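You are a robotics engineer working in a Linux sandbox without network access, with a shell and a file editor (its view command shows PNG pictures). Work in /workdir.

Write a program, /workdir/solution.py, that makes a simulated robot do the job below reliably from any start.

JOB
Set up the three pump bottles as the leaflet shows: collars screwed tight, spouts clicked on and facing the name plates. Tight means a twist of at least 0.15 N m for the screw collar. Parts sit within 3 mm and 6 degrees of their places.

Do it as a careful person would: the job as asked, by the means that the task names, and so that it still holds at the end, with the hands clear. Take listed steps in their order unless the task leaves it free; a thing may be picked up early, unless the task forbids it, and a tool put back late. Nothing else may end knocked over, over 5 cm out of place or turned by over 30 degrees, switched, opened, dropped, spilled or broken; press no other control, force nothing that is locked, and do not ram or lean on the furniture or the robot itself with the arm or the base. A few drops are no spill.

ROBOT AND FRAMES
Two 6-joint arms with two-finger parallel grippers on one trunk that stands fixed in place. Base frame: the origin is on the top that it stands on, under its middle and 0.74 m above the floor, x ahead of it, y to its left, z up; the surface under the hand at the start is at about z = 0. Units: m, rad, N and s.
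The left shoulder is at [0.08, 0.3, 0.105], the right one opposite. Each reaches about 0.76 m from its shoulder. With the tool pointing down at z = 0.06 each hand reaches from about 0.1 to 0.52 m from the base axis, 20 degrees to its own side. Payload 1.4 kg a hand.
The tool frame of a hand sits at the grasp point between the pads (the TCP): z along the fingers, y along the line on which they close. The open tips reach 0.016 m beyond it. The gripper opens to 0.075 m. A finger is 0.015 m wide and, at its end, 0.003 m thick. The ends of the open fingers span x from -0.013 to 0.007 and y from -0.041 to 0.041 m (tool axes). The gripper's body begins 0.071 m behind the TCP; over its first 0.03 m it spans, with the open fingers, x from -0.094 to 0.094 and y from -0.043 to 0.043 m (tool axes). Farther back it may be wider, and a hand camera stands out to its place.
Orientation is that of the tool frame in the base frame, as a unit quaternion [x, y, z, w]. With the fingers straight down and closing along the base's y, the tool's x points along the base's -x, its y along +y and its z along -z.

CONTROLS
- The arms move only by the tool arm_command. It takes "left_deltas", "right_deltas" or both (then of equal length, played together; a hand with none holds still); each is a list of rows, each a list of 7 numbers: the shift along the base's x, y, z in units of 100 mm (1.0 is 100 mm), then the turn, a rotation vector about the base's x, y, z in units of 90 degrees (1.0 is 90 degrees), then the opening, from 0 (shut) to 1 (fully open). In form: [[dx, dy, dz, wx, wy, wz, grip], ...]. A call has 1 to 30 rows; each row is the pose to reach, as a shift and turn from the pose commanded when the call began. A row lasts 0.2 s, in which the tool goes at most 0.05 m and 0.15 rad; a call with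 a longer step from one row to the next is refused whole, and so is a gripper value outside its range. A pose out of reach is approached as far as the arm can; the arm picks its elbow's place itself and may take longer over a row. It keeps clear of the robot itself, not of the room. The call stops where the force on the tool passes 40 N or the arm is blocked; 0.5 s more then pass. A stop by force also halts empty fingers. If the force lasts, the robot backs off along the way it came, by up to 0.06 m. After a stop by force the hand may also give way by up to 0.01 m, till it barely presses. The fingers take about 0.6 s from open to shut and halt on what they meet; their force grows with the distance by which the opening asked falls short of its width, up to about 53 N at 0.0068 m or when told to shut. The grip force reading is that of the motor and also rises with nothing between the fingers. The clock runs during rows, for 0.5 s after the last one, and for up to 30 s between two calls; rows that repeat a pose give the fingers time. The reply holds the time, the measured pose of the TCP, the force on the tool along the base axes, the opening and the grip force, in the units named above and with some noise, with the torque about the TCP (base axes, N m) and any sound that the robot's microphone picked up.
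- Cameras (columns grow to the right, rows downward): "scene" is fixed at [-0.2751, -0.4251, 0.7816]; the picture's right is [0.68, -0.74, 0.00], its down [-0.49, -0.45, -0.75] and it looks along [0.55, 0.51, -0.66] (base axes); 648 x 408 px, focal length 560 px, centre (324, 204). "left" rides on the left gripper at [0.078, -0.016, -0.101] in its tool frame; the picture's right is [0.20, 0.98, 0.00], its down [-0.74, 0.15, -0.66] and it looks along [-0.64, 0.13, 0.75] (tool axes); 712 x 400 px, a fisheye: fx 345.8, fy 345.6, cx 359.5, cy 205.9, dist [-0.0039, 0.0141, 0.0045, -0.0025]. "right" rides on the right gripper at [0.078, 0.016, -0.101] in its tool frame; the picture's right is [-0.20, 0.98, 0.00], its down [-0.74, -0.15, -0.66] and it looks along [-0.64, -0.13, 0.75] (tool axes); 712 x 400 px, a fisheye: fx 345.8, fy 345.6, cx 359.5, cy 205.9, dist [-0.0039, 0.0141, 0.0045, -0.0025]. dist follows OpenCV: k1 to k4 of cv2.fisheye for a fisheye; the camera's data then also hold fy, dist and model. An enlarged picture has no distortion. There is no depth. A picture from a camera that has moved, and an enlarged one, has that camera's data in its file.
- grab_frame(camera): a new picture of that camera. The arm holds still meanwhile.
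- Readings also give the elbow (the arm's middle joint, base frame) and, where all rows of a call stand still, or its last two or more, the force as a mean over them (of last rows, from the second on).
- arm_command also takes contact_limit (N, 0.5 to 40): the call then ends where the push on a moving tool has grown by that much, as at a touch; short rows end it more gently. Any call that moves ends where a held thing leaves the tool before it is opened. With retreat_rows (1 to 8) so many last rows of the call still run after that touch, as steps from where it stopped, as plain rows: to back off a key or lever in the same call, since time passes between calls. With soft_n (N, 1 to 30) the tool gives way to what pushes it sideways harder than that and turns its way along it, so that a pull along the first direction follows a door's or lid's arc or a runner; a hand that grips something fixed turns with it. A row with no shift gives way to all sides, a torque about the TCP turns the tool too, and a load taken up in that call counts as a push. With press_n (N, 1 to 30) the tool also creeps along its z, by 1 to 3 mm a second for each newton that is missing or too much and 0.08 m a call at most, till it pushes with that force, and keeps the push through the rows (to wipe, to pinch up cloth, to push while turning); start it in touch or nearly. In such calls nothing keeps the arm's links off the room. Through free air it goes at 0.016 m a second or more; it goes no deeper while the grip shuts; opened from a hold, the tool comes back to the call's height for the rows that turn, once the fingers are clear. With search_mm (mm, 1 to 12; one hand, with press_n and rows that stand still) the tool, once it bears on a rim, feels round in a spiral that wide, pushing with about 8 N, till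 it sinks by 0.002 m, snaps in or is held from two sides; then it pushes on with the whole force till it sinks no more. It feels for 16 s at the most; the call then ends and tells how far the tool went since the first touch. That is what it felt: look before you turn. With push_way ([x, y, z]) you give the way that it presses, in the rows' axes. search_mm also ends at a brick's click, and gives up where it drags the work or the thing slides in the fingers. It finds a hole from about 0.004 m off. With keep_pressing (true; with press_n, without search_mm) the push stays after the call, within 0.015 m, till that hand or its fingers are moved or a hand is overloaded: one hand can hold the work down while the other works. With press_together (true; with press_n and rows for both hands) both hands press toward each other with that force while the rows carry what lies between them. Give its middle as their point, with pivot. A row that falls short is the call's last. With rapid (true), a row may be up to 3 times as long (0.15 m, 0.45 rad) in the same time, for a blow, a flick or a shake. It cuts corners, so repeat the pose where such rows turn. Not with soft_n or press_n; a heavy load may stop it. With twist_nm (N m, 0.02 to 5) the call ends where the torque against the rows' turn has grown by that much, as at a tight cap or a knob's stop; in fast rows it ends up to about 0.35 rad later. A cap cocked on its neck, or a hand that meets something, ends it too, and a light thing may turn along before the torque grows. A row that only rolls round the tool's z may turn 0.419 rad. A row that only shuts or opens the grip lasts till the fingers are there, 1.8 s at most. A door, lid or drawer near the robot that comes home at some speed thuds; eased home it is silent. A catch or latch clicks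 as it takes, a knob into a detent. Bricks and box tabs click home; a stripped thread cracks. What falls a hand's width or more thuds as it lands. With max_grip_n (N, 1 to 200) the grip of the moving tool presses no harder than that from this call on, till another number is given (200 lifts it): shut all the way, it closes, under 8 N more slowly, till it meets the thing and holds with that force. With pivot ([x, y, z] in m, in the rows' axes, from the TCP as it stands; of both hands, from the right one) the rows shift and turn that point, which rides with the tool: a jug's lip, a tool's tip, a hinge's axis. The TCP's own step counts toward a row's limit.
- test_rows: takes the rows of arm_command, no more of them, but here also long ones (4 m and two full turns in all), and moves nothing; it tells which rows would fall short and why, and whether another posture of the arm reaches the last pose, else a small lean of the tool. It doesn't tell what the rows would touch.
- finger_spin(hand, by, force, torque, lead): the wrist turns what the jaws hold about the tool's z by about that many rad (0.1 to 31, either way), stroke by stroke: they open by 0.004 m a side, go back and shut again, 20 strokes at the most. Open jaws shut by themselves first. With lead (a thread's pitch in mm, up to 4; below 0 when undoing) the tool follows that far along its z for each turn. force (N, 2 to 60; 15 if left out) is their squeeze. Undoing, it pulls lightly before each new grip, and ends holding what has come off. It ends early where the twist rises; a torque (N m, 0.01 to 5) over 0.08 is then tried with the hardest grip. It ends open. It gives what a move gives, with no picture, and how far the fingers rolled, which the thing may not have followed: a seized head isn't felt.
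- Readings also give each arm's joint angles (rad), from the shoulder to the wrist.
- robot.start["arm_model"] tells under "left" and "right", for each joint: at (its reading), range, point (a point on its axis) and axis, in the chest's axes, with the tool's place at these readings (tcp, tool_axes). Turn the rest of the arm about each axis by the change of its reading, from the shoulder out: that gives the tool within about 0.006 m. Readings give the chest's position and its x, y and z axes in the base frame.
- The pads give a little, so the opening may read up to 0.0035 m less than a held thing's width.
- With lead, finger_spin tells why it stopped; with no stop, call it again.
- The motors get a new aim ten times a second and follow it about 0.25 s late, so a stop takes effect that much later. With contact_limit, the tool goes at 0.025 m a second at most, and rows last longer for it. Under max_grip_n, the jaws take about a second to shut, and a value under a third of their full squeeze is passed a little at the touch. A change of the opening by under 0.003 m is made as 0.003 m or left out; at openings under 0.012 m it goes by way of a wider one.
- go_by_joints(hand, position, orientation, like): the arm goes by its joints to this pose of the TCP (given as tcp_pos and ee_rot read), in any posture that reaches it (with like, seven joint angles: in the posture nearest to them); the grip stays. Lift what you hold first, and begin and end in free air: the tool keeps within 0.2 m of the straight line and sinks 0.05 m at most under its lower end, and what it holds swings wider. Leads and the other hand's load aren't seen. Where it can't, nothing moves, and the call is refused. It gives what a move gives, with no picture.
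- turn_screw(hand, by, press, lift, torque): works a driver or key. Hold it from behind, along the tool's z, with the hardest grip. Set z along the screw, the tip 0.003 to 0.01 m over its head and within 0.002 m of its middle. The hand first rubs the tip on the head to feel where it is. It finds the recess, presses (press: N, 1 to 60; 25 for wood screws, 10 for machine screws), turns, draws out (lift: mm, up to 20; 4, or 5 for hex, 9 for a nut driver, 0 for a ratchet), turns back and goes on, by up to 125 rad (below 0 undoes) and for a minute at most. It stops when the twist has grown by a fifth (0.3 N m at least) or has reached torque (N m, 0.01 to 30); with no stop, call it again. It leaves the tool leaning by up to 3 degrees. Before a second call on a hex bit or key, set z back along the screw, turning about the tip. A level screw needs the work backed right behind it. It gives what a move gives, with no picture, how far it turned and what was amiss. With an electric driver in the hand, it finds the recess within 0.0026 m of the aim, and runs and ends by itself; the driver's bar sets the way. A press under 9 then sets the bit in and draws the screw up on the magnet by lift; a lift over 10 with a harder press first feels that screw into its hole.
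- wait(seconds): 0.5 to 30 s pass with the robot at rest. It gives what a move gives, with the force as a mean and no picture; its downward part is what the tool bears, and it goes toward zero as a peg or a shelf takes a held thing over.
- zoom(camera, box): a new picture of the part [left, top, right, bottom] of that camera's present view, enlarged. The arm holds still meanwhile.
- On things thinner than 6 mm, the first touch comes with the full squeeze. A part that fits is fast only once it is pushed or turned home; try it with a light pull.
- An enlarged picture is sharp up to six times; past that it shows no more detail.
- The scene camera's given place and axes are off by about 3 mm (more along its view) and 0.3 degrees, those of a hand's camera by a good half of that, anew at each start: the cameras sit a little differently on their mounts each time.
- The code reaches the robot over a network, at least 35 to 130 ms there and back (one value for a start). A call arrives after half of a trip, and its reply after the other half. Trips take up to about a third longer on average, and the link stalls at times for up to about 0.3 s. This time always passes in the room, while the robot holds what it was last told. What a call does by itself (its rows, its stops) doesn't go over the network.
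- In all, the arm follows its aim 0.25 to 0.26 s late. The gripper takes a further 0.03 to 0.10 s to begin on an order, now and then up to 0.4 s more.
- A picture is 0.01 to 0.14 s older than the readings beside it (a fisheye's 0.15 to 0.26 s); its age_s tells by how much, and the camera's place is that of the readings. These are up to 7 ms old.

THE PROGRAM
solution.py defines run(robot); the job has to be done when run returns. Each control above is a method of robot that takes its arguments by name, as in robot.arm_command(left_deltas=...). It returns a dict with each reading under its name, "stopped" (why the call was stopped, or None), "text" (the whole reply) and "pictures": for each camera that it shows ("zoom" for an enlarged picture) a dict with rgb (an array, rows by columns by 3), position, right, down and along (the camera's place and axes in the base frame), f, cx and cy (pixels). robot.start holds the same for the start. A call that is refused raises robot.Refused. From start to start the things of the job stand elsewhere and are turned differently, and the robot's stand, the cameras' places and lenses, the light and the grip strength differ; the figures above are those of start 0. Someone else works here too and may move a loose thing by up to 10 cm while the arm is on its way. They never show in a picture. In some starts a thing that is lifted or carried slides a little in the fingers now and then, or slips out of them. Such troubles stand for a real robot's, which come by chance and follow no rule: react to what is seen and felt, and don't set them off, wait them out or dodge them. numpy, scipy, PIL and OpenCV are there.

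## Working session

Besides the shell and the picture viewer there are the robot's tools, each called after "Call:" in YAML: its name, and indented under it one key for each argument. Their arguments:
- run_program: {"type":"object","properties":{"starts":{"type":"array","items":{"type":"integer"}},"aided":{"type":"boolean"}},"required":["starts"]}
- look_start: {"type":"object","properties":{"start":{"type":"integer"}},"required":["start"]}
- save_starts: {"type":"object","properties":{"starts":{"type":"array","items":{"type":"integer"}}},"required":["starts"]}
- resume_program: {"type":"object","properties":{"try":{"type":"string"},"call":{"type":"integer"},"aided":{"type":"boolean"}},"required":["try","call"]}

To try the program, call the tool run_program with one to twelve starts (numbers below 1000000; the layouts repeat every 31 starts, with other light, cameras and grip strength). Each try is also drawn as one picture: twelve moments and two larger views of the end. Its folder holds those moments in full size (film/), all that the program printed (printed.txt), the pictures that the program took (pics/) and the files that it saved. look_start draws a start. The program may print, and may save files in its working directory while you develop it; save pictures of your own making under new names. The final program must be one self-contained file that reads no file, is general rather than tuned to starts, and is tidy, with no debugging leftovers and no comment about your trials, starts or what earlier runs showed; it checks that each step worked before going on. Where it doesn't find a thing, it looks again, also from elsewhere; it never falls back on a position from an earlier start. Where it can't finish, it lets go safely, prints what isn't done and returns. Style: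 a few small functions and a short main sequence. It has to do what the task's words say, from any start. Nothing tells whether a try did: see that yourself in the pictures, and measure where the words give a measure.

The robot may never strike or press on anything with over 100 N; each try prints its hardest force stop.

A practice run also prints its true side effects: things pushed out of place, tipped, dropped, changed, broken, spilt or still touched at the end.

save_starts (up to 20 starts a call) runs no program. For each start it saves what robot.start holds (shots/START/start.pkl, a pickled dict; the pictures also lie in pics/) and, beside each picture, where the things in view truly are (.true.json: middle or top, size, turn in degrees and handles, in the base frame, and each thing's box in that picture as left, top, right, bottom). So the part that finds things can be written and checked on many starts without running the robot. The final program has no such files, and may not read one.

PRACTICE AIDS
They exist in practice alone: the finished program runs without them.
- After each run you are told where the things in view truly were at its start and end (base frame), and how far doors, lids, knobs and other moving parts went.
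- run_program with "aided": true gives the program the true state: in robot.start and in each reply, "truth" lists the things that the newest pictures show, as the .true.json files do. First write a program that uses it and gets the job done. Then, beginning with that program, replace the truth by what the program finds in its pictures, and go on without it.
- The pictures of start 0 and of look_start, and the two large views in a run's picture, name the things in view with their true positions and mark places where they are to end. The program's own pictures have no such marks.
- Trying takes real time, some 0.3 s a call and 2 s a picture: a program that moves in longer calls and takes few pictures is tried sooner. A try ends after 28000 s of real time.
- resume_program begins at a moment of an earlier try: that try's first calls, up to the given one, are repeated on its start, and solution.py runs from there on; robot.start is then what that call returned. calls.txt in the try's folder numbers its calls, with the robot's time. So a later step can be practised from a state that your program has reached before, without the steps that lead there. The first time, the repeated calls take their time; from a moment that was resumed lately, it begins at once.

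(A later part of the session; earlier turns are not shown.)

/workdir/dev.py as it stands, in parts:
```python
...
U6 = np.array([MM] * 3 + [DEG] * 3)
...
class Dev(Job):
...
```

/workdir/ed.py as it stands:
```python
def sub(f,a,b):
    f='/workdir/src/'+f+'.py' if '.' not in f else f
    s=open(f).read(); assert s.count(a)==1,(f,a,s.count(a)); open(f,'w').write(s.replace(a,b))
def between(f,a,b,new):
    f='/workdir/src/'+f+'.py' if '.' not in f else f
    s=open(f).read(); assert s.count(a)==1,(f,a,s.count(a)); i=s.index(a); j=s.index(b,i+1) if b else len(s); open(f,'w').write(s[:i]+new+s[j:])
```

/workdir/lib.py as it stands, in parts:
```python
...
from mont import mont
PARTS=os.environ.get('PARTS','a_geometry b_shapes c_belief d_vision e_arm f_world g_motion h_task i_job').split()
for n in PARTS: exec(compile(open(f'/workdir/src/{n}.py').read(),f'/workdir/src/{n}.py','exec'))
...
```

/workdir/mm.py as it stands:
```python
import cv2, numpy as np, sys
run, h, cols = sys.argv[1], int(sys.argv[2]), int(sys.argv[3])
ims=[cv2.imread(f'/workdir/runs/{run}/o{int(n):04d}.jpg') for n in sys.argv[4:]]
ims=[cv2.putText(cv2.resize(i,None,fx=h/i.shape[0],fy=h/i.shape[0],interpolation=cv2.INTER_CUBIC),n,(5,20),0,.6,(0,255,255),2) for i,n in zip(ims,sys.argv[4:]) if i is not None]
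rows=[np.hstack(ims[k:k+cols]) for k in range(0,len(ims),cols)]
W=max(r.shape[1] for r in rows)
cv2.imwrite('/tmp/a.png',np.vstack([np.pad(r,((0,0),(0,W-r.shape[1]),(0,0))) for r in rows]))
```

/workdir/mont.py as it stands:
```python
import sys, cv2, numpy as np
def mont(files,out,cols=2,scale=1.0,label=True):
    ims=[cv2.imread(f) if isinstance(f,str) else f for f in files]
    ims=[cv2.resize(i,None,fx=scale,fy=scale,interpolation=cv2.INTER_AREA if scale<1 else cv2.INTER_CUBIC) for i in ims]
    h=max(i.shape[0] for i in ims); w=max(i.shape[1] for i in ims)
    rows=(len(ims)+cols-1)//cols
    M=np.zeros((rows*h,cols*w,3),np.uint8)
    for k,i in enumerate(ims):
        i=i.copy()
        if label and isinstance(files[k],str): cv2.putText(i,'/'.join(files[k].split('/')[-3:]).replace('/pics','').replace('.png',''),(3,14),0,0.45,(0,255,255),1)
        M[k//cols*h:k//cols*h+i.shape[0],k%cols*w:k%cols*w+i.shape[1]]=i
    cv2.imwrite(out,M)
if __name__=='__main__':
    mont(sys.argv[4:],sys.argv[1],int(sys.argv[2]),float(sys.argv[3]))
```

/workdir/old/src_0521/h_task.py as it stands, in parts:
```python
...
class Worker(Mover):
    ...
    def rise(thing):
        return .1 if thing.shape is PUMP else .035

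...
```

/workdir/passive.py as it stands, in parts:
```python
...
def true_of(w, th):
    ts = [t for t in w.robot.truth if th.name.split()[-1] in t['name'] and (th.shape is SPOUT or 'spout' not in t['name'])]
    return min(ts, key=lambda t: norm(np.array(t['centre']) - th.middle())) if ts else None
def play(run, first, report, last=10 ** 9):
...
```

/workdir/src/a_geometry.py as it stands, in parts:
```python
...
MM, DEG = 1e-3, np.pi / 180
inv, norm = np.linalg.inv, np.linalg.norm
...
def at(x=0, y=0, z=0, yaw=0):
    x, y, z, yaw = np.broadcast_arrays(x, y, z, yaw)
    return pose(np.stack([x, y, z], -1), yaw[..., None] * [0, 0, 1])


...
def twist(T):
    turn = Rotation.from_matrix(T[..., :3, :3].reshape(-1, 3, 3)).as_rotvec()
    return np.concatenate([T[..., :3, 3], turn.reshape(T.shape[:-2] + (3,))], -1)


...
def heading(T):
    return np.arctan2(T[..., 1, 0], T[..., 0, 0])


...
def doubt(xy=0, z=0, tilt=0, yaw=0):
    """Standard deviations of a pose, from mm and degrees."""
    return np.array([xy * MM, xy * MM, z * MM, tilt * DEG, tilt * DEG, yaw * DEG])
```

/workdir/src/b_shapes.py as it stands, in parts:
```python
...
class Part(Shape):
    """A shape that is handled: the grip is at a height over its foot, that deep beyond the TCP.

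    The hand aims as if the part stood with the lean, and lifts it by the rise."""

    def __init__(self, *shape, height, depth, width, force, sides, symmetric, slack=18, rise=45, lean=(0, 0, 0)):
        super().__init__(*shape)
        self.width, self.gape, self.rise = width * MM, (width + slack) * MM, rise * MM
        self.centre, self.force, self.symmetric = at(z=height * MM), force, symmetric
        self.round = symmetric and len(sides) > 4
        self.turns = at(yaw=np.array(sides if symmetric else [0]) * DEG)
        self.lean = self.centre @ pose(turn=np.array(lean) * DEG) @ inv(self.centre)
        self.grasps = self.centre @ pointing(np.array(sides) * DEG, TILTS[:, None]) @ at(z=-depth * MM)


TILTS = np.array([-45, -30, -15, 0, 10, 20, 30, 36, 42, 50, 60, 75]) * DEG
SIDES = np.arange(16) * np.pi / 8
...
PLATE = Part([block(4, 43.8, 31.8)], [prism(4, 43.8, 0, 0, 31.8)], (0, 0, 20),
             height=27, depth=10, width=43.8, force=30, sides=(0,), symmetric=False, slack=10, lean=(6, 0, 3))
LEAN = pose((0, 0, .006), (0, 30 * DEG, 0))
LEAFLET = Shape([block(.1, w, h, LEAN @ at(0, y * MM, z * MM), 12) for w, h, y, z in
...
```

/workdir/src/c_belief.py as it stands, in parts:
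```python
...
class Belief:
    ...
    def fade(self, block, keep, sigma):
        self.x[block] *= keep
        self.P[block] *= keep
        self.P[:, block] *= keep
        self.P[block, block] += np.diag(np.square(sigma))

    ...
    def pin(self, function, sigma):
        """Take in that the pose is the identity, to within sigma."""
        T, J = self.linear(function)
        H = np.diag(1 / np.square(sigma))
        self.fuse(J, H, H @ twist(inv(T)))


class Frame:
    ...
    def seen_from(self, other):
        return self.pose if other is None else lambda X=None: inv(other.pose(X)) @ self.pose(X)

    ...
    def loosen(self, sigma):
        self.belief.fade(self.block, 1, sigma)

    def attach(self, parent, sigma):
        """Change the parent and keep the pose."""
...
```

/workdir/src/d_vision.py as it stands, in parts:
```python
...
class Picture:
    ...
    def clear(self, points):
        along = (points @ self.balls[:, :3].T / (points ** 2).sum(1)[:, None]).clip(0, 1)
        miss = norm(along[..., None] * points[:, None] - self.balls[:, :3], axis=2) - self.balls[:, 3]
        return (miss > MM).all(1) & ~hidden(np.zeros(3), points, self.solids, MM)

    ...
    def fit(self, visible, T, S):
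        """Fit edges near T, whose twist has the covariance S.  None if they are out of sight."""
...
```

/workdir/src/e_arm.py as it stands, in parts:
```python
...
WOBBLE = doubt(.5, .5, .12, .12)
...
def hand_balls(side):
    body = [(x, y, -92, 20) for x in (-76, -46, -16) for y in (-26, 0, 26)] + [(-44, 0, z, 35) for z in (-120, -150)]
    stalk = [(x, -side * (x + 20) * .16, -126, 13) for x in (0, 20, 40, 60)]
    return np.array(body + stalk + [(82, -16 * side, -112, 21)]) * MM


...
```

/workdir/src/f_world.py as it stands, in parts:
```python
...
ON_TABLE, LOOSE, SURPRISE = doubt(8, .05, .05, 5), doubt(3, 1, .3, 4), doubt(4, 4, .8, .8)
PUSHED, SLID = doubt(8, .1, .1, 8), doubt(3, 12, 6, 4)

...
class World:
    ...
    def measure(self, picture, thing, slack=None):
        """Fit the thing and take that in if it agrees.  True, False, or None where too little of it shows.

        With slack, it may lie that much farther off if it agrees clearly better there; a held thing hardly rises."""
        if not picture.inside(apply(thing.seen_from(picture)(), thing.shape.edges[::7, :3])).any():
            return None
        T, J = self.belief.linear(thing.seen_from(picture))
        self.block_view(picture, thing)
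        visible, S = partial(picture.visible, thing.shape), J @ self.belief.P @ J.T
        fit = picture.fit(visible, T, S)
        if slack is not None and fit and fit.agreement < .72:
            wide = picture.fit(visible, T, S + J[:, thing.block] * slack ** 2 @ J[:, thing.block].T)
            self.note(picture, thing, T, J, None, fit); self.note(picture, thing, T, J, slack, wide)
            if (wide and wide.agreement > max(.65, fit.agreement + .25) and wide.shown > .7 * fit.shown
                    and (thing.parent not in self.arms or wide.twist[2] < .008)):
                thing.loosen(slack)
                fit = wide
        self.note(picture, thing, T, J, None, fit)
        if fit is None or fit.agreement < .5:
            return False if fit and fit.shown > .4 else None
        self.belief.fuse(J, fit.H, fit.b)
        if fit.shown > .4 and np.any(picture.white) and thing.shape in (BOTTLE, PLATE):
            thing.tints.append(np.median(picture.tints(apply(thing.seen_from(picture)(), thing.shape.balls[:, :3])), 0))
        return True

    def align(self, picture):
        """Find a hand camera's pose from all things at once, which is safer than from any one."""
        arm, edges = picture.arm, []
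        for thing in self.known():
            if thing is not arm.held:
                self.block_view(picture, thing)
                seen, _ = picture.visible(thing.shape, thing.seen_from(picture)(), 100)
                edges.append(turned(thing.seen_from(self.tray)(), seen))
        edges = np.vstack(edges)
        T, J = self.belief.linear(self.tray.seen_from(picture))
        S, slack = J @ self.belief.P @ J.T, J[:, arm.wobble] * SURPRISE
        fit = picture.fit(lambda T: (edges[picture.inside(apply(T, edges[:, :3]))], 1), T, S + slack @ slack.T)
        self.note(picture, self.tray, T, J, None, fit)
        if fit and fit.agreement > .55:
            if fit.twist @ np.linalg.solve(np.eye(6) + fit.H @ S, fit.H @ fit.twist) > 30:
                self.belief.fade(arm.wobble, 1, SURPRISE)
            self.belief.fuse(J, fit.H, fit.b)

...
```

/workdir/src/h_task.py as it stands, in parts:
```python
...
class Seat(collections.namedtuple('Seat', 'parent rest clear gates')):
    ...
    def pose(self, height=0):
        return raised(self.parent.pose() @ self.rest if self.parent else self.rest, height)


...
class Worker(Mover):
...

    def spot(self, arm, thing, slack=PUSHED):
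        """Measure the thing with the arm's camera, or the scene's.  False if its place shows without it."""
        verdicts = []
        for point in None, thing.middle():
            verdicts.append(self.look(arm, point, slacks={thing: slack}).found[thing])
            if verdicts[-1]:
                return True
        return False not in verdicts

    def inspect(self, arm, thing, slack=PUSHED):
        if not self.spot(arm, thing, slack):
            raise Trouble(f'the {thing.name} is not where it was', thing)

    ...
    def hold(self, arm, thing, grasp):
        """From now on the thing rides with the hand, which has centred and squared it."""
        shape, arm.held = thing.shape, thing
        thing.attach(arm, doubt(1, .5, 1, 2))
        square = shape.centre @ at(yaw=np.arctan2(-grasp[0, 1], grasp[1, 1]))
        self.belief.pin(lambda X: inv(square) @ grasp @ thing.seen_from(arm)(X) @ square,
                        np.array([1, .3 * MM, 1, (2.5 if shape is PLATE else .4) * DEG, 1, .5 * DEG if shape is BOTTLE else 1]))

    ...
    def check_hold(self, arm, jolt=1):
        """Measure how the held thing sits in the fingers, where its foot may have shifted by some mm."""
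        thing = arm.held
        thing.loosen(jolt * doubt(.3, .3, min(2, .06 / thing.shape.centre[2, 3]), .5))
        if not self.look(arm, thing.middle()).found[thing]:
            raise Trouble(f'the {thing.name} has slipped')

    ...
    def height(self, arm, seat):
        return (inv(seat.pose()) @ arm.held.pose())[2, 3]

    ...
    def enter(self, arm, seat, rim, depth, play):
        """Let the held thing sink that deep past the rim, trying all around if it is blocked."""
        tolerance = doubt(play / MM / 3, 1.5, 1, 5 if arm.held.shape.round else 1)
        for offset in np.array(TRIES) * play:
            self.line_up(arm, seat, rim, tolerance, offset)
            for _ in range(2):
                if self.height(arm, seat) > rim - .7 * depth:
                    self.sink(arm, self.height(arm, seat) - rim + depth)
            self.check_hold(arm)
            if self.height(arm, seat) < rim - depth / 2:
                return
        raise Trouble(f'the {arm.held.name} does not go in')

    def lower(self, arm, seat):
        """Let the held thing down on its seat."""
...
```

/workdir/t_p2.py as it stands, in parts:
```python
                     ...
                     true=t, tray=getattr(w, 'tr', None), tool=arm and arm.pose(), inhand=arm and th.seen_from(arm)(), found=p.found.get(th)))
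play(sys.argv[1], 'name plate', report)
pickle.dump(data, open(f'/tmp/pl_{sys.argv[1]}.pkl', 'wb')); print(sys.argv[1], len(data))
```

View /tmp/a.png

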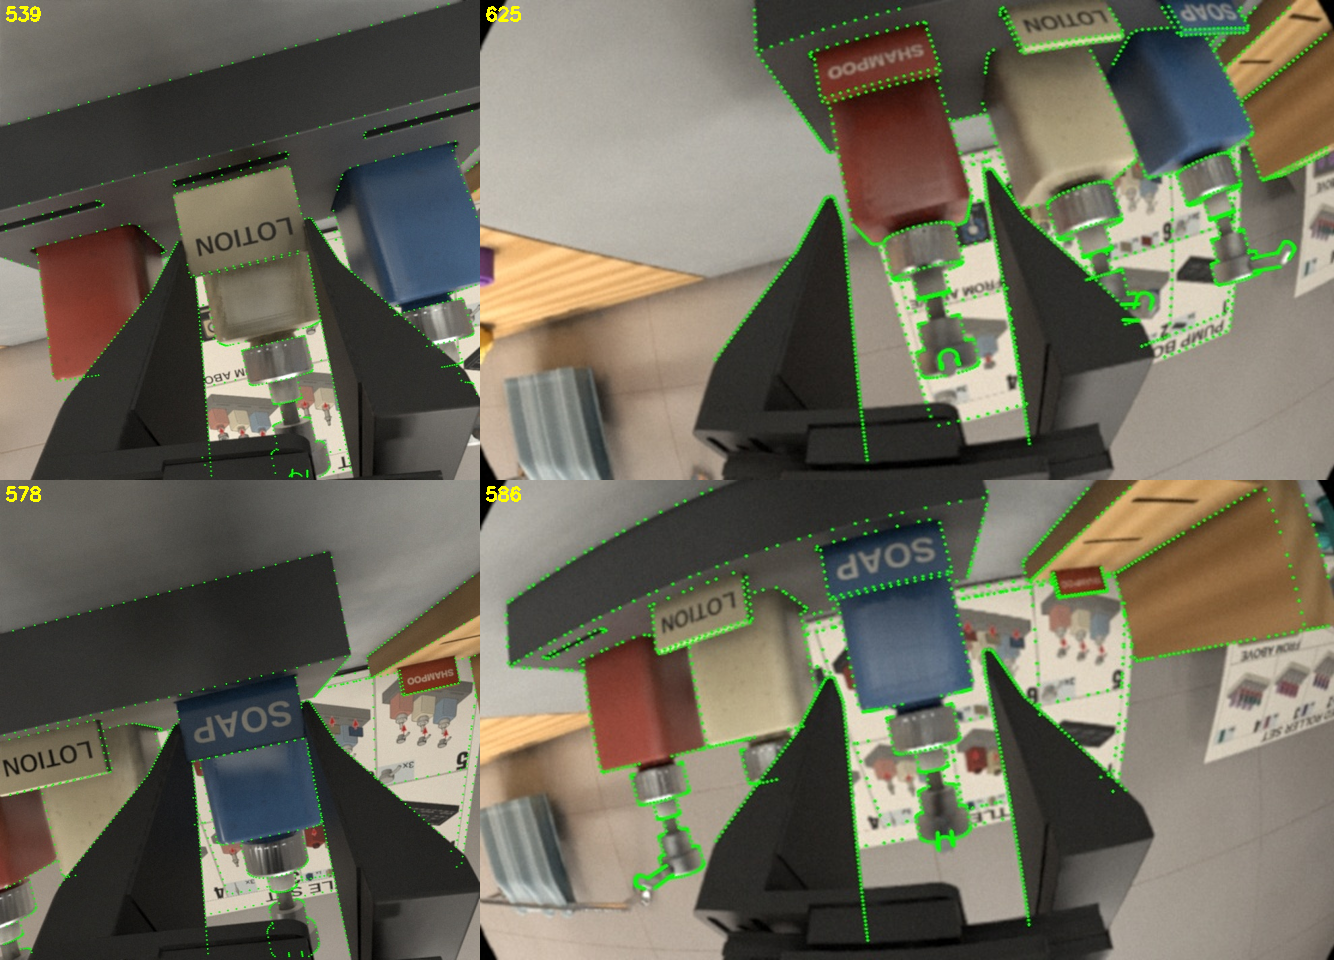

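```bash
cd /workdir && cat > t_p5.py <<'E'
from passive import *
sig = float(sys.argv[2])
_hold = Worker.hold
def hold(s, arm, thing, grasp):
    _hold(s, arm, thing, grasp)
    if thing.shape is PLATE:
        C = PLATE.centre; T0 = thing.seen_from(arm)() @ C
        s.belief.pin(lambda X: inv(T0) @ thing.seen_from(arm)(X) @ C, np.array([1, 1, 1, 1, sig * DEG, 1]))
Worker.hold = hold
Dev.jostle = lambda s, arm: arm.held.loosen(.5 * doubt(.3, .3, 2, .5) * [1, 1, 1, 1, 0, 1])
line_ = []
def report(w, n, arm, zoom, th, p):
    if th is None or th.shape is not PLATE: return
    t = true_of(w, th)
    if not t: return
    if th.parent not in w.arms:
        if line_: print(' '.join(line_[:12])); line_.clear()
        return
    if not zoom or not arm: return
    d = twist(th.pose() @ at(yaw=-heading(th.pose()))) / U6
    line_.append(f'f{t["foot_top_z"][0]*1e3:.0f}:({d[3]:.1f},{d[4]:.1f})={t["tilt"]}')
print(sys.argv[1]); play(sys.argv[1], 'name plate', report)
E
(for r in 033_start2 033_start4 032_start3; do timeout 280 python3 t_p5.py $r .1; done > /tmp/p5a.txt 2>&1 &  for r in 033_start5 033_start9 ; do timeout 280 python3 t_p5.py $r .1; done > /tmp/p5b.txt 2>&1; wait); cat /tmp/p5a.txt /tmp/p5b.txt | cut -c1-260
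```

```text
033_start2
f51:(1.0,-0.2)=13 f48:(0.1,-6.0)=7 f37:(1.0,-4.7)=8 f35:(1.0,-4.7)=8 f28:(2.1,-4.3)=9 f22:(0.1,1.8)=5
f51:(0.6,-0.2)=0 f46:(0.3,2.8)=3 f39:(0.3,2.1)=3 f36:(0.2,1.4)=2 f28:(1.1,1.9)=3 f26:(-0.0,2.1)=3 f27:(-0.5,2.9)=3 f27:(-0.2,3.0)=3 f26:(-0.3,3.1)=3 f26:(-0.3,2.7)=3
f50:(0.3,2.1)=0 f50:(0.2,4.5)=2 f36:(0.4,3.6)=2 f35:(0.0,3.4)=2 f36:(0.7,3.2)=2 f27:(2.1,3.4)=2 f27:(0.6,3.2)=2 f27:(-0.4,3.3)=2 f26:(-0.5,3.2)=2 f26:(-0.6,3.2)=2 f26:(-0.6,3.3)=2
033_start4
f49:(3.3,0.1)=4 f48:(-0.5,-1.4)=0 f39:(0.7,1.2)=2 f37:(0.5,1.6)=3 f27:(1.8,2.4)=4 f24:(-0.3,2.5)=4 f24:(0.1,2.6)=4 f25:(-0.1,3.7)=5 f25:(0.1,3.8)=5 f24:(-0.6,3.4)=4
f52:(1.7,-2.7)=2 f49:(0.3,1.2)=4 f40:(0.7,1.6)=4 f36:(-0.1,1.8)=5 f37:(-0.1,1.7)=5 f25:(1.4,2.3)=6 f22:(0.5,1.0)=5
f52:(3.4,0.5)=3 f50:(-0.2,2.3)=3 f35:(0.5,-0.9)=0 f38:(-0.1,-1.2)=0 f28:(0.7,-1.0)=1 f23:(-0.2,1.5)=3
032_start3
f50:(1.5,-0.9)=2 f46:(-0.3,2.7)=4 f41:(0.2,0.7)=2 f36:(-0.1,0.8)=2 f25:(-1.8,2.2)=4 f23:(-0.5,1.4)=3
f50:(0.9,1.3)=2 f41:(-1.1,5.0)=4 f43:(-0.4,2.0)=1 f36:(-1.3,2.7)=2 f26:(-2.3,4.5)=4 f24:(-0.2,2.8)=2 f24:(-0.1,2.9)=2 f24:(0.3,2.9)=2 f24:(0.1,3.5)=3 f24:(0.3,3.0)=2
f51:(2.8,-0.9)=3 f49:(-0.7,2.7)=4 f40:(-0.2,-0.8)=1 f37:(0.5,-0.8)=1 f28:(-1.1,-0.6)=2 f23:(-0.0,1.8)=3
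033_start5
f50:(1.1,-1.0)=1 f40:(0.7,3.0)=4 f40:(0.4,1.5)=3 f37:(0.5,1.7)=3 f28:(-0.8,3.0)=4 f22:(0.4,1.7)=3
f50:(1.8,-0.1)=2 f46:(-0.4,-2.4)=2 f40:(-0.5,-3.6)=3 f37:(-1.3,-3.4)=3 f28:(-2.2,-2.7)=3 f25:(0.7,-7.4)=7 f25:(0.5,-9.4)=9 f25:(0.2,-10.2)=10 f24:(0.6,-10.2)=10 f24:(0.0,-11.4)=9
f52:(-0.3,0.5)=0 f40:(0.3,3.5)=3 f41:(0.2,1.3)=1 f36:(-0.6,2.1)=2 f29:(-1.1,3.6)=3 f29:(-0.4,3.6)=3 f29:(0.1,3.5)=3 f29:(0.4,3.7)=3 f28:(0.4,4.2)=4 f28:(1.1,4.4)=4
033_start9
f51:(2.1,-0.8)=2 f54:(0.2,-2.4)=2 f39:(0.1,2.7)=3 f37:(-0.9,2.3)=3 f37:(0.1,2.2)=3 f27:(2.1,3.1)=4 f23:(1.1,3.1)=4
f51:(3.3,-0.1)=3 f48:(0.2,-1.8)=2 f36:(-0.0,-1.3)=2 f37:(-0.1,-2.1)=2 f36:(-0.4,-1.5)=2 f28:(1.2,-1.5)=2 f22:(-0.2,-0.7)=1
f52:(1.1,0.1)=0 f31:(0.1,0.4)=1 f25:(-0.3,0.8)=2 f20:(0.4,1.7)=2 f23:(0.4,0.9)=2 f11:(1.0,3.0)=3 f8:(-0.2,1.3)=2
f50:(3.1,-1.0)=4 f48:(0.5,2.3)=4 f38:(0.2,2.6)=4 f36:(-1.2,1.8)=3 f34:(0.5,1.9)=4 f38:(0.6,2.5)=4 f36:(0.2,2.1)=4 f33:(0.6,2.4)=4 f38:(1.4,1.1)=3 f37:(1.2,1.6)=4 f38:(1.3,1.1)=3 f24:(3.2,1.9)=5
```

```bash
cd /workdir && grep -n -B14 -A28 'slipped' runs/033_start9/printed.txt | sed 's/  */ /g' | cut -c1-170 | head -80; echo; awk '$1>=630 && $1<=660' runs/033_start8/printed.txt | sed 's/  */ /g' | cut -c1-190
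```

```text
134- 173 look l z [ 0.1 0. 0.2 0. -0. -0. ] fi100 fi97 ra83 pu76
135- 175 look l w [-0. -0.2 -0.2 -0. -0.1 0.1] tr71? fi88 fi84 ra76 pu63 ~pu58 pu63 sp88 sp84 na96
136- 176 298.5 clasp [-0.4 -0.2 0.6 -0.1 -0.2 -0.2] w 12.5
137- 178 look l z [ 0.6 0.4 0.2 -0.1 0. -0.1] fi89 fi95 ra100 pu82 sp94
138- 180 look l w [-2.9 6.2 6. -0.2 -0.3 -0.2] tr85? fi85 fi98 pu64
139- 181 look s w tr97 ra94 bo76 bo92 bo96 pu88 pu64 pu40! co66 co92 co56 sp74 sp20? na81 na100
140- 182 look l z [ 0. -0. -0.1 -0. -0. -0. ] fi90 fi96 bo29! pu84
141- 184 look s z tr90 bo85 bo70 pu86 pu10! sp84 sp78
142- 185 look l z [ 0. -0. -0.1 -0. -0. -0. ] fi90 fi98 bo33! pu80 sp36?
143- 185 309.6 lined [0. 0.] [ 0.2 -1.1 5. -0.1 0. -0.2] | TRUE [295. -64. 181.] foot 119 yaw 30 tilt 0 est [306. -72.]
144- 188 look l z [ 2.9 -2.1 1.9 -0.2 -0.2 0. ] fi91 fi97 bo29! pu78 sp78
145- 188 315.4 entered [-0.6 -4. -6.3 0.2 1. -0.2] | TRUE [295. -66. 174.] foot 112 yaw 29 tilt 2 est [303. -74.]
146- 190 look l z [-0.9 -1. -0.1 0. -0.1 -0.1] fi91 fi96 bo69 pu31! ~pu63! pu31!
147- 190 318.8 lowered [35.7 -6.5 83.2 -0. -8.7 -1.1] lag [-0.7 1. 2.4 3.7 -0. -0.6] F [ 3. -6. 10.] w 12.5
148:Trouble: the pump has slipped
149- 190 318.8 RECOVER ['assemble:1461', 'insist:1448', 'move:1304', 'lower:1269']
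150- ODD white pump [302. -77. 172.] foot 109 yaw 28 tilt 14 off 18
151- 193 look l z [ 0. -0. -0. -0. -0. -0.] fi91 fi93 pu32! ~pu63! pu32!
152:Trouble: the pump has slipped
153- 193 323.9 RECOVER ['run:1497', 'insist:1587', 'install:1402', 'carry:1227']
154- ODD white pump [303. -78. 251.] foot 188 yaw 28 tilt 14 off 17
155- 194 look l z [ 0. -0. -0.1 -0. -0. -0. ] fi91 fi95 pu30! ~pu63! pu30!
156:Trouble: the pump has slipped
157- 194 323.9 RECOVER ['run:1497', 'insist:1587', 'install:1402', 'carry:1227']
158- ODD white pump [303. -78. 251.] foot 188 yaw 28 tilt 14 off 17
159- 195 look l z [ 0. -0. -0. -0. -0. -0.] fi91 fi92 pu32! ~pu65! pu32!
160:Trouble: the pump has slipped
161- 195 323.9 RECOVER ['run:1497', 'insist:1587', 'install:1402', 'carry:1227']
162- ODD white pump [303. -78. 251.] foot 188 yaw 28 tilt 14 off 17
163- 196 323.9 SLID pump [-0.5 -0.9 3. 1.2 12.1 0.1] | TRUE [303. -78. 251.] foot 188 yaw 28 tilt 14 est [310. -91.]
164- 196 look l z [ 0. -0. -0.1 -0. -0. -0. ] fi91 fi92 pu39 ~pu70 pu70
165- 198 look l w [ 1. 0.1 0.4 -0.2 -0.2 0.4] tr70? fi87 fi98 pu72 pu96 pu47! sp68
166- 199 look s w tr96 ra92 bo80 bo88 bo95 pu63 pu51 co70 co95 co57 sp68 sp57 na84 na74
167- 200 330.4 SLID pump [ 2.8 0.5 -0.3 -0.7 11.2 -0.4] | TRUE [300. -62. 186.] foot 123 yaw 59 tilt 11 est [309. -70.]
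168- 200 look l z [-0. -0.1 -0. 0.1 0.2 0. ] fi89 fi95 pu55 ~pu85 pu85 sp83
169- 202 look s z tr94 bo100 bo72 pu84 pu72 sp85 sp76
170- 203 look l z [ 0. -0. -0. -0. -0. 0.] fi91 fi98 pu51 ~pu79 pu79
171- 206 look l z [ 0. -0. -0. -0. -0. -0.] fi92 fi100 pu76
172- 206 340.4 lined [0. 0.] [ 1.1 -1.4 4.6 -0.1 -0.4 2.2] | TRUE [303. -67. 178.] foot 116 yaw 55 tilt 1 est [306. -72.]
173- 208 look l z [ 0. 0. -0. -0. -0. -0.] fi92 fi99 pu80
174- 208 343.1 entered [ 1.3 -1.8 -7. 1. 0.7 2.3] | TRUE [304. -69. 167.] foot 104 yaw 55 tilt 1 est [307. -75.]
175- 210 look l z [-0.4 0.2 1.8 -0.2 0.1 0. ] fi92 fi96 bo62 bo81 pu77 sp94
176- 212 look l z [-0.2 0.4 -1. 0.2 0.2 0.2] fi92 fi99 bo100 bo85 pu77 pu82 sp82
177- 214 look l z [ 0. -0.2 -0.3 0.1 0. -0. ] fi92 fi96 bo100 bo83 pu78 pu88 sp79
178- 214 352.0 lowered [ 0.2 -1.4 0.6 -0.3 0.2 -0.9] lag [ 0.4 1.6 1.1 1. 0.7 -0.3] F [-1. 2. 6.] w 12.5
179- 218 look l w [ 0.1 0.5 0.9 -0. -0.1 -0.1] tr71? fi88 fi88 bo74 bo86 pu72 pu77 sp81
180- 218 357.5 SITS pump [ 0.6 -0.4 -0.3 0. 0.3 -0. ] | TRUE [302. -66. 86.] foot 24 yaw 51 tilt 0 est [307. -72.]
181- 218 357.5 CHECKPOINT 218
182- 218 357.5 STEP install
183- 218 357.5 PICK collar [ 31. 110. 0.] left tilt 20 cpu 115
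184- 220 look l w [-0. 1.5 0.6 -0.1 0. 0. ] tr82? fi88 fi88 co84
185- 221 look l z [-0. -0. 0.3 -0.1 -0. 0. ] fi100 fi99 co91
186- 223 look l w [ 0. -0.9 0.4 -0.1 -0. 0. ] tr88? fi87 fi90 co89
187- 225 look l w [ 0.2 0.3 0.4 0. -0. 0. ] tr86? fi88 fi89 co85
188- 226 376.4 clasp [ 0. -0.5 0.7 -0.2 -0.2 0.8] w 31.2

 631 look l w [ 0.3 -0.8 -0.1 0.1 0. -0. ] tr66? fi88 fi94 ra88 na81
 632 look l z [ 0.1 -0. 0.1 0.1 0. 0.1] fi100 fi100 ra79 na98
 634 look l w [-1.6 0.3 -0.6 -0. 0. 0. ] tr73? fi82 fi97 ra76 na39 ~na84 na84
 637 look l w [-0.4 -0.1 0.2 0. 0. 0. ] tr83? fi81 fi97 ra75 na87
 638 1172.2 clasp [ 1.2 0.2 0.5 -0.3 -0.5 0.4] w 43.9
 640 1174.6 SLID name plate [-0.7 -0.3 -0.8 -0.4 5.2 0.5] | TRUE [485. 243. 68.] foot 52 yaw -84 tilt 0 est [496. 253.]
 640 look l z [ 1.5 -0.2 0.4 0. 0.1 0. ] fi92 fi96 ra82 na85
 642 look l w [ 0.2 -0.7 -0.4 -0.1 0.1 0. ] tr74 fi86 fi96 tr99 ra89 bo91 bo85 bo80 pu77 pu39? co45! co76 co67 sp51 sp80 na92 na92 na76
 643 look l z [ 0.2 -0.1 -0.1 0. 0. 0.1] fi90 fi98 tr93 bo83 bo75 pu42? co53 co64 co77 sp59 sp61 na98 na80
 645 look s z tr90 bo41? na27?
 646 look l z [ 0.5 -0.2 -0.2 0. -0. 0.2] fi90 fi98 tr97 bo85 bo95 pu57 pu34? co89 co57 co86 sp20! sp72 na98 na85
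 649 look l z [-0.9 0.4 -0.2 0.1 -0. -0.1] fi90 fi98 tr91 bo81 bo84 pu44? pu45? co85 co62 co79 sp18! sp70 na100 na81
 649 1188.1 lined [0. 0.] [ 0.8 -0.3 4.3 -0. 0.7 0.1] | TRUE [296. -15. 54.] foot 38 yaw -90 tilt 9 est [308. -6.]
 652 look l z [ 0.3 -0.1 0.4 0.1 0. -0. ] fi91 fi98 tr95 bo96 bo81 pu43? pu52 co79 co88 sp18! sp76 na100 na83
 654 look s z tr95 bo41? na25?
 655 look l z [ 0.6 0.1 0.2 -0.1 -0.1 0.1] fi91 fi97 tr91 bo76 bo79 pu65 pu52 co85 co94 sp21! sp77 na96 na81
 657 look l z [-0.5 0.1 -0. -0. -0. 0. ] fi90 fi100 tr97 bo88 bo79 pu67 pu69 co70 co79 sp28! sp81 na93 na86
 657 1199.0 lined [0. 0.] [ 0.1 -1.1 5.8 -0.6 -0.8 0.4] | TRUE [295. -16. 57.] foot 40 yaw -89 tilt 11 est [307. -7.]
 660 look l z [-0. -0.2 0. 0.1 0.1 -0.1] fi89 fi100 tr91 bo83 bo78 pu53 pu45? co67 co93 sp23! sp80 na93 na85
```

```bash
cd /workdir && python3 mm.py 033_start9 420 2 180 182 184 190
```

```text
(no output)
```

View /tmp/a.png

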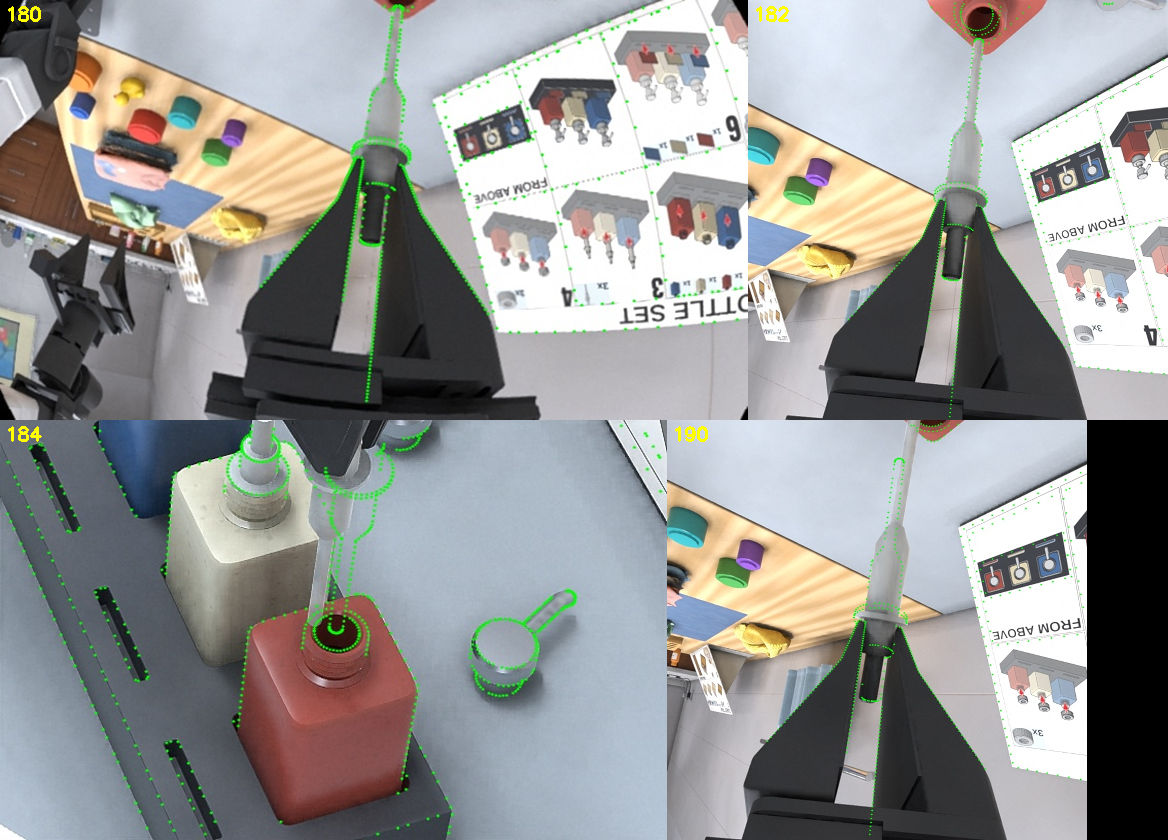

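```bash
cd /workdir && cat > /tmp/e1.py <<'E'
import sys; sys.path.insert(0, '/workdir')
from ed import *
# leaflet out of align
sub('f_world', "            if thing is not arm.held:\n                self.block_view", "            if thing not in (arm.held, self.leaflet):\n                self.block_view")
# slack by support
sub('f_world', "PUSHED, SLID = doubt(8, .1, .1, 8), doubt(3, 12, 6, 4)", "PUSHED, NUDGED, SLID = doubt(8, .5, .1, 8), doubt(1, 1, 4, 2), doubt(3, 12, 6, 4)")
sub('f_world', "if slack is not None and fit and fit.agreement < .72:", "if slack is not None and fit and fit.agreement < .87:")
sub('f_world', "wide.agreement > max(.65, fit.agreement + .25)", "wide.agreement > max(.6, min(fit.agreement + .25, fit.agreement / 2 + .52))")
sub('h_task', """    def spot(self, arm, thing, slack=PUSHED):
        \"\"\"Measure the thing with the arm's camera, or the scene's.  False if its place shows without it.\"\"\"
        verdicts = []
""", """    def spot(self, arm, thing, slack=None):
        \"\"\"Measure the thing with the arm's camera, or the scene's.  False if its place shows without it.\"\"\"
        verdicts, slack = [], slack if slack is not None else NUDGED if thing.parent else PUSHED
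""")
sub('h_task', "def inspect(self, arm, thing, slack=PUSHED):", "def inspect(self, arm, thing, slack=None):")
# plate pitch
sub('c_belief', """        self.x[block] *= keep
        self.P[block] *= keep
""", """        self.x[block] *= keep
        self.P[block] *= np.c_[keep]
""")
sub('b_shapes', """    The hand aims as if the part stood with the lean, and lifts it by the rise.\"\"\"
""", """    The hand aims as if the part stood with the lean, and lifts it by the rise.  What its camera can't tell
    of the held part's pose is not seen, and taken to stay as it was gripped.\"\"\"
""")
sub('b_shapes', "slack=18, rise=45, lean=(0, 0, 0)):", "slack=18, rise=45,\n                 lean=(0, 0, 0), seen=(1, 1, 1, 1, 1, 1)):")
sub('b_shapes', "self.centre, self.force, self.symmetric = at(z=height * MM), force, symmetric", "self.centre, self.force, self.symmetric, self.seen = at(z=height * MM), force, symmetric, np.array(seen)")
sub('b_shapes', "symmetric=False, slack=10, lean=(6, 0, 3))", "symmetric=False, slack=10,\n             lean=(6, 0, 3), seen=(1, 1, 1, 1, 0, 1))")
sub('b_shapes', "30, 36, 42, 50, 60, 75]", "30, 36, 42, 47, 52, 60, 75]")
sub('h_task', "        thing.attach(arm, doubt(1, .5, 1, 2))\n", "        thing.attach(arm, doubt(1, .5, 1, 2))\n        self.belief.fade(thing.block, shape.seen, doubt(tilt=.1))\n")
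sub('h_task', "thing.loosen(jolt * doubt(", "thing.loosen(jolt * thing.shape.seen * doubt(")
sub('h_task', """            if self.height(arm, seat) < rim - depth / 2:
                return
""", """            if self.height(arm, seat) < rim - depth / 2:
                return
            arm.held.loosen(doubt(tilt=.7))
            self.belief.fade(arm.wobble, 1, 2 * WOBBLE)
""")
sub('e_arm', "+ [(-44, 0, z, 35) for z in (-120, -150)]", "+ [(-44, 0, z, 35) for z in (-120, -150)]\n    body += [(x, 0, -76, 14) for x in (-76, -58, -40)]")
E
python3 /tmp/e1.py && grep -n "\[:40\]\|17:\|12:\]" src/*.py | head; cat lib.py | head -20; cat t_fake.py
```

```text
src/g_motion.py:123:        limbs = self.arms[arm is self.arms[0]].balls(PARKED, OPEN)[:40]
src/g_motion.py:131:        own, moving, hand = balls[..., None, :7:2, :], balls[..., 5:, :], balls[..., 17:, :]
src/g_motion.py:134:        gap[..., 12:] = np.minimum(gap[..., 12:], np.minimum(to_own, gaps(hand, self.body)) - berth)
import pickle,sys,time,json,glob,os
from mont import mont
PARTS=os.environ.get('PARTS','a_geometry b_shapes c_belief d_vision e_arm f_world g_motion h_task i_job').split()
for n in PARTS: exec(compile(open(f'/workdir/src/{n}.py').read(),f'/workdir/src/{n}.py','exec'))
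np.set_printoptions(precision=2,suppress=True,linewidth=170)
def start(s): return pickle.load(open(f'/workdir/shots/{s}/start.pkl','rb'))
def truth(s):
    th={}
    for f in sorted(glob.glob(f'/workdir/shots/{s}/pics/*.true.json')):
        for t in json.load(open(f))['things']: th[(t['name'],tuple(t['centre']))]=t
    return list(th.values())
def dots(I,uv,col=(0,255,0),scale=1):
    for u in (uv+.5)*scale-.5: cv2.circle(I,tuple(int(x) for x in (u*8).round().clip(-1e5,1e5)),7,col,-1,cv2.LINE_AA,3)
# offline: fake robot with ideal motion, truth-filled world; tests planner only
from lib import *
class Fake:
    Refused=RuntimeError
    def __init__(s,st): s.start=st; s.t=0; s.T={h:pose(st[h+'_tcp_pos'],Rotation.from_quat(st[h+'_ee_rot']).as_rotvec()) for h in('left','right')}; s.w={'left':.075,'right':.075}
    def rep(s):
        r={'stopped':None,'text':''}
        for h,T in s.T.items(): r.update({h+'_tcp_pos':T[:3,3],h+'_ee_rot':Rotation.from_matrix(T[:3,:3]).as_quat(),h+'_grip_width':s.w[h]})
        return r
    def go_by_joints(s,hand,position,orientation): s.T[hand]=pose(position,Rotation.from_quat(orientation).as_rotvec()); return s.rep()
    def arm_command(s,**k):
        for h in s.T:
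            rows=k.get(h+'_deltas')
            if rows is None: continue
            T0=prev=s.T[h]; s.t+=.2*len(rows)+.5
            for r in np.array(rows):
                T=pose(turn=r[3:6]*np.pi/2)@T0; T[:3,3]=T0[:3,3]+r[:3]/10; d=twist(inv(prev)@T); prev=T
                assert norm(d[:3])<=.05 and norm(d[3:])<=.15,d
            s.T[h]=T; s.w[h]=r[6]*.075
        return s.rep()
def world(s,cls=None):
    st=start(s); W=(cls or Job)(Fake(st)); W.identify=lambda *a:0
    W.robot.grab_frame=lambda camera:{'pictures':st['pictures']}
    f=f'/tmp/fix{s}.pkl'
    if not os.path.exists(f):
        p=W.shoot(); res=[]
        for th in W.things[:3]:
            reg=W.tray.pose()[:2,3]+[[.12,-.15],[.26,.15]] if th is W.leaflet else W.region()
            c=W.candidates(p,th.shape,reg); print(s,th.name,[(round(a,2),(T[:2,3]/MM).round()) for a,T in c[:2]])
            th.put(None,c[0][1] if c else None,ON_TABLE); res.append(th.rest); W.home=W.tray.pose()
        pickle.dump(res,open(f,'wb'))
    for th,T in zip(W.things,pickle.load(open(f,'rb'))): th.put(None,T,ON_TABLE)
    if s==13: W.tray.put(None,at(.339,-.352),ON_TABLE); W.leaflet.rest=at(.52,-.352)
    W.home=W.tray.pose()
    tr=truth(s); pu=sorted([t['centre'] for t in tr if t['name']=='white pump'])
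    if len(pu)==3:
        pu=np.array(pu); yaw=np.arctan2(*(pu[2]-pu[0])[1::-1]); W.rack.put(None,at(*pu[1,:2],0,yaw)@at(0,-.0424),ON_TABLE)
    for key,ths in(('bottle',W.bottles),('collar',W.collars),('spout',W.spouts)):
        for th,t in zip(ths,[t for t in tr if key in t['name']]):
            T=at(*t['centre'][:2],0,(t['yaw']-90)*DEG); th.put(None,T@at(-.0145) if key=='spout' else T,ON_TABLE)
            if key=='bottle': th.tints=[TINTS[t['name'].split()[0]]]
    return W
if __name__=='__main__':
  for s in map(int,sys.argv[1:]):
    W=world(s); W.unfold(); t0=time.time(); out=[]
    for p,c in zip(W.plates,('cream','blue','red')): p.tints=[TINTS[c]]
    for ths in (W.bottles,W.pumps,W.collars,W.spouts,W.plates):
        sh=ths[0].shape
        for _ in range(3):
            P=[p for p in W.open_pairs(ths) if p[0].known()]
            if not P: th,col=W.open_pairs(ths)[0]; out.append('?')
            else:
                th,col=min(P,key=lambda p:W.plan(p[0],W.seat(sh,p[1]))[0]); seat=W.seat(sh,col)
                c,a,g=W.plan(th,seat)
                if np.isinf(c):
                    so=W.stopover(th,seat); c,a,g=W.plan(th,so); out.append(f"[{a.name[0].upper()}{round(np.arctan2(-g[2,0],-g[2,2])/DEG)}:{c:.1f}]"); th.put(so.parent,so.rest,LOOSE); c,a,g=W.plan(th,seat)
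                out.append(f"{th.name[0]}{a.name[0].upper()}{round(np.arctan2(-g[2,0],-g[2,2])/DEG)}:{c:.1f}")
            seat=W.seat(sh,col); th.put(seat.parent,seat.rest,LOOSE); W.seated[sh,col]=th
            if sh is COLLAR: a,g,sp=W.longest_stroke(th); out.append(f'({a.name[0]}{sp/DEG:.0f})')
    print(s,*out,f'{time.time()-t0:.0f}s',flush=True)
```

```bash
cd /workdir && ls shots | tr '\n' ' '; (timeout 560 python3 t_fake.py 0 1 2 3 4 5 6 7 8 9 > /tmp/fa.txt 2>&1 & timeout 560 python3 t_fake.py 10 11 12 13 14 15 16 17 18 19 > /tmp/fb.txt 2>&1; wait); cat /tmp/fa.txt /tmp/fb.txt | cut -c1-260
```

```text
0 1 10 11 12 13 14 15 16 17 18 19 2 3 4 5 6 7 8 9 0 bL10:1.3 bR20:2.0 bR20:2.5 pL30:2.3 pL30:2.5 pL30:2.8 cL20:2.0 (l120) cL20:3.0 (l120) ? (r120) sL30:2.8 sL-30:3.4 [R0:0.9] sR20:2.2 nL47:4.2 [L0:3.6] nL47:4.3 nL47:4.6 43s
1 bR10:1.7 bR20:2.1 bR20:2.4 pL30:2.6 pL30:3.0 pL42:4.3 cR20:1.9 (r120) cL20:1.9 (l120) [L10:2.7] cR20:2.0 (r120) sR20:2.0 sR30:2.4 sR30:3.1 nL47:4.4 nL47:4.7 nL47:5.1 55s
2 bR10:1.4 bR20:1.9 bR10:2.0 pL30:2.6 pL30:3.0 pL42:4.4 cR20:2.0 (r130) cL20:2.1 (l120) cL20:3.3 (r120) sR20:2.5 sL-30:3.1 sL42:4.7 nL47:4.5 nL47:4.6 nL47:5.2 14s
3 bR0:1.1 bR10:1.7 bR10:1.7 pR30:3.1 pL36:3.6 pL42:4.6 cR20:1.9 (r130) cR20:2.1 (r120) cL30:3.0 (r120) sR20:1.4 sR20:1.6 [L0:1.3] sR20:1.9 nR47:4.7 nR47:4.8 nR47:6.3 53s
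4 bR10:1.4 bR10:1.6 bR20:2.0 pL30:2.6 pL30:3.1 pL42:4.3 cR20:1.9 (r120) cL20:2.0 (l120) cR30:3.5 (r120) sR20:1.9 sR20:3.4 [R10:1.5] sR30:2.5 nL47:4.3 nL47:4.5 nL47:5.1 46s
5 bR10:1.7 bR10:2.2 bR20:2.3 pL36:3.4 pL42:4.4 pR52:5.7 cR20:1.9 (r130) cR20:2.1 (r120) cR20:2.6 (r120) sR20:1.7 sR20:2.0 sL36:4.8 nR47:4.6 nL47:4.9 nR47:5.0 17s
6 bL10:1.6 bR20:2.2 bL20:2.6 pL30:2.3 pL30:2.5 pL30:2.9 cL20:2.0 (l120) cL-15:2.7 (l120) cL20:3.3 (r110) sL20:1.9 sR30:3.0 [R0:1.2] sL20:2.2 nL47:4.1 [L10:2.8] nL47:4.3 nL47:4.6 55s
7 bR10:1.3 bR20:1.9 bR20:2.5 pL30:2.5 pL30:2.9 pL42:4.3 cR20:2.0 (r130) cL20:2.1 (l120) cL20:3.3 (r120) sR20:2.2 sL30:4.2 [L0:0.9] sR20:2.4 nL47:4.4 nL47:4.5 nL47:5.1 54s
8 bR20:2.1 bL10:2.2 bL20:2.4 pL30:2.5 pL30:2.7 pL30:3.1 cL20:1.8 (l130) cL20:2.0 (l120) cL20:2.3 (l110) sL20:2.0 sR30:2.9 [R0:1.0] sL20:2.3 nL47:5.3 nR60:9.4 nL47:5.1 50s
9 bR10:1.2 bR10:1.4 bR20:2.2 pL30:2.3 pL30:2.6 pL30:3.0 cL20:1.8 (l130) cL20:2.0 (l120) cR20:3.3 (r130) sR20:1.7 [L0:1.4] sL20:1.7 [L-15:2.0] sL20:2.2 nL47:4.2 [L10:2.7] nL47:4.3 nL47:4.7 88s
10 bR0:1.3 bR10:1.3 bR10:2.2 pL30:2.7 pL36:3.5 pL47:5.1 cR20:1.9 (r130) cR20:2.2 (r130) cL20:2.4 (l110) sR20:1.6 sR30:2.6 sR30:3.0 nL47:4.5 nL47:4.6 nR47:4.9 15s
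11 bR0:1.1 bR10:1.3 bR10:1.8 pL36:3.5 pR42:4.3 pL42:4.6 cR20:2.0 (r130) cR20:2.2 (r120) cR20:2.6 (r120) sR20:2.5 [R0:0.8] sR20:1.8 [R10:1.5] sR20:1.5 nR47:4.9 nR47:5.0 nR47:5.0 66s
12 bR10:1.3 bR10:1.6 bR20:2.0 pL30:2.3 pL30:2.5 pL30:2.8 cL20:2.0 (l120) cL20:2.6 (l120) cR-30:3.8 (r130) sR20:2.2 sL30:2.6 [R0:0.8] sR30:2.3 nL47:4.1 nR47:5.5 [L10:2.7] nL47:4.2 50s
13 bR10:1.7 bR10:1.7 bR20:2.2 pR30:2.4 pR30:2.6 pR30:2.8 cR20:1.7 (r130) cR-15:2.0 (r140) cR20:2.3 (r130) sR20:1.6 [R10:1.1] sR20:1.4 [R0:1.0] sR20:1.5 nR47:4.2 nR47:4.5 nR47:4.5 73s
14 bL10:1.3 bR10:1.9 bR20:2.0 pL30:2.3 pL30:2.6 pL30:2.9 cL20:1.9 (l120) cR20:2.1 (r120) cL20:2.6 (l120) sL20:2.0 sR20:2.6 sR30:3.1 nL47:4.2 [L10:2.8] nL47:4.3 nL47:4.7 18s
15 bL10:1.7 bR10:1.9 bR20:2.5 pL30:2.3 pL30:2.6 pL30:2.9 cL20:2.3 (l120) cL20:2.8 (l120) cL36:4.6 (r110) sL20:1.7 sL20:2.6 sL36:3.6 nL47:4.0 nL47:4.2 nL47:4.7 16s
16 bR20:2.3 bR20:2.7 bL30:3.2 pL30:2.4 pL30:2.7 pL30:3.0 cL20:1.9 (l120) cL20:2.1 (l120) cR-30:4.0 (r110) sL20:2.1 sL20:2.6 sR20:4.1 nL47:4.1 nL47:4.3 nL47:4.8 17s
17 bL10:1.4 bR20:2.3 bR20:2.6 pL30:2.5 pL30:2.7 pL30:3.1 cL20:1.8 (l120) cR20:2.1 (r110) cL-30:3.0 (l120) sR30:2.7 sR36:3.8 [L10:1.6] sL20:1.6 nL47:4.1 nL47:4.3 nL47:4.8 41s
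18 bR10:1.8 bR20:2.0 bR20:2.3 pL30:2.7 pL30:3.1 pL42:4.5 cR20:1.8 (r120) cL20:2.1 (l120) cR30:3.6 (r120) sR20:1.9 sL20:2.2 sL36:3.6 nL47:4.5 nL47:4.6 nL47:5.2 17s
19 bR10:1.4 bR20:2.3 bL20:2.4 pL30:2.6 pL30:3.1 pL42:4.4 cR20:2.0 (r120) cL20:2.1 (l120) cR20:2.4 (r120) sR20:2.1 sR20:2.7 [R0:0.8] sR30:2.5 nL47:4.4 nL47:4.6 nL47:5.2 47s
```

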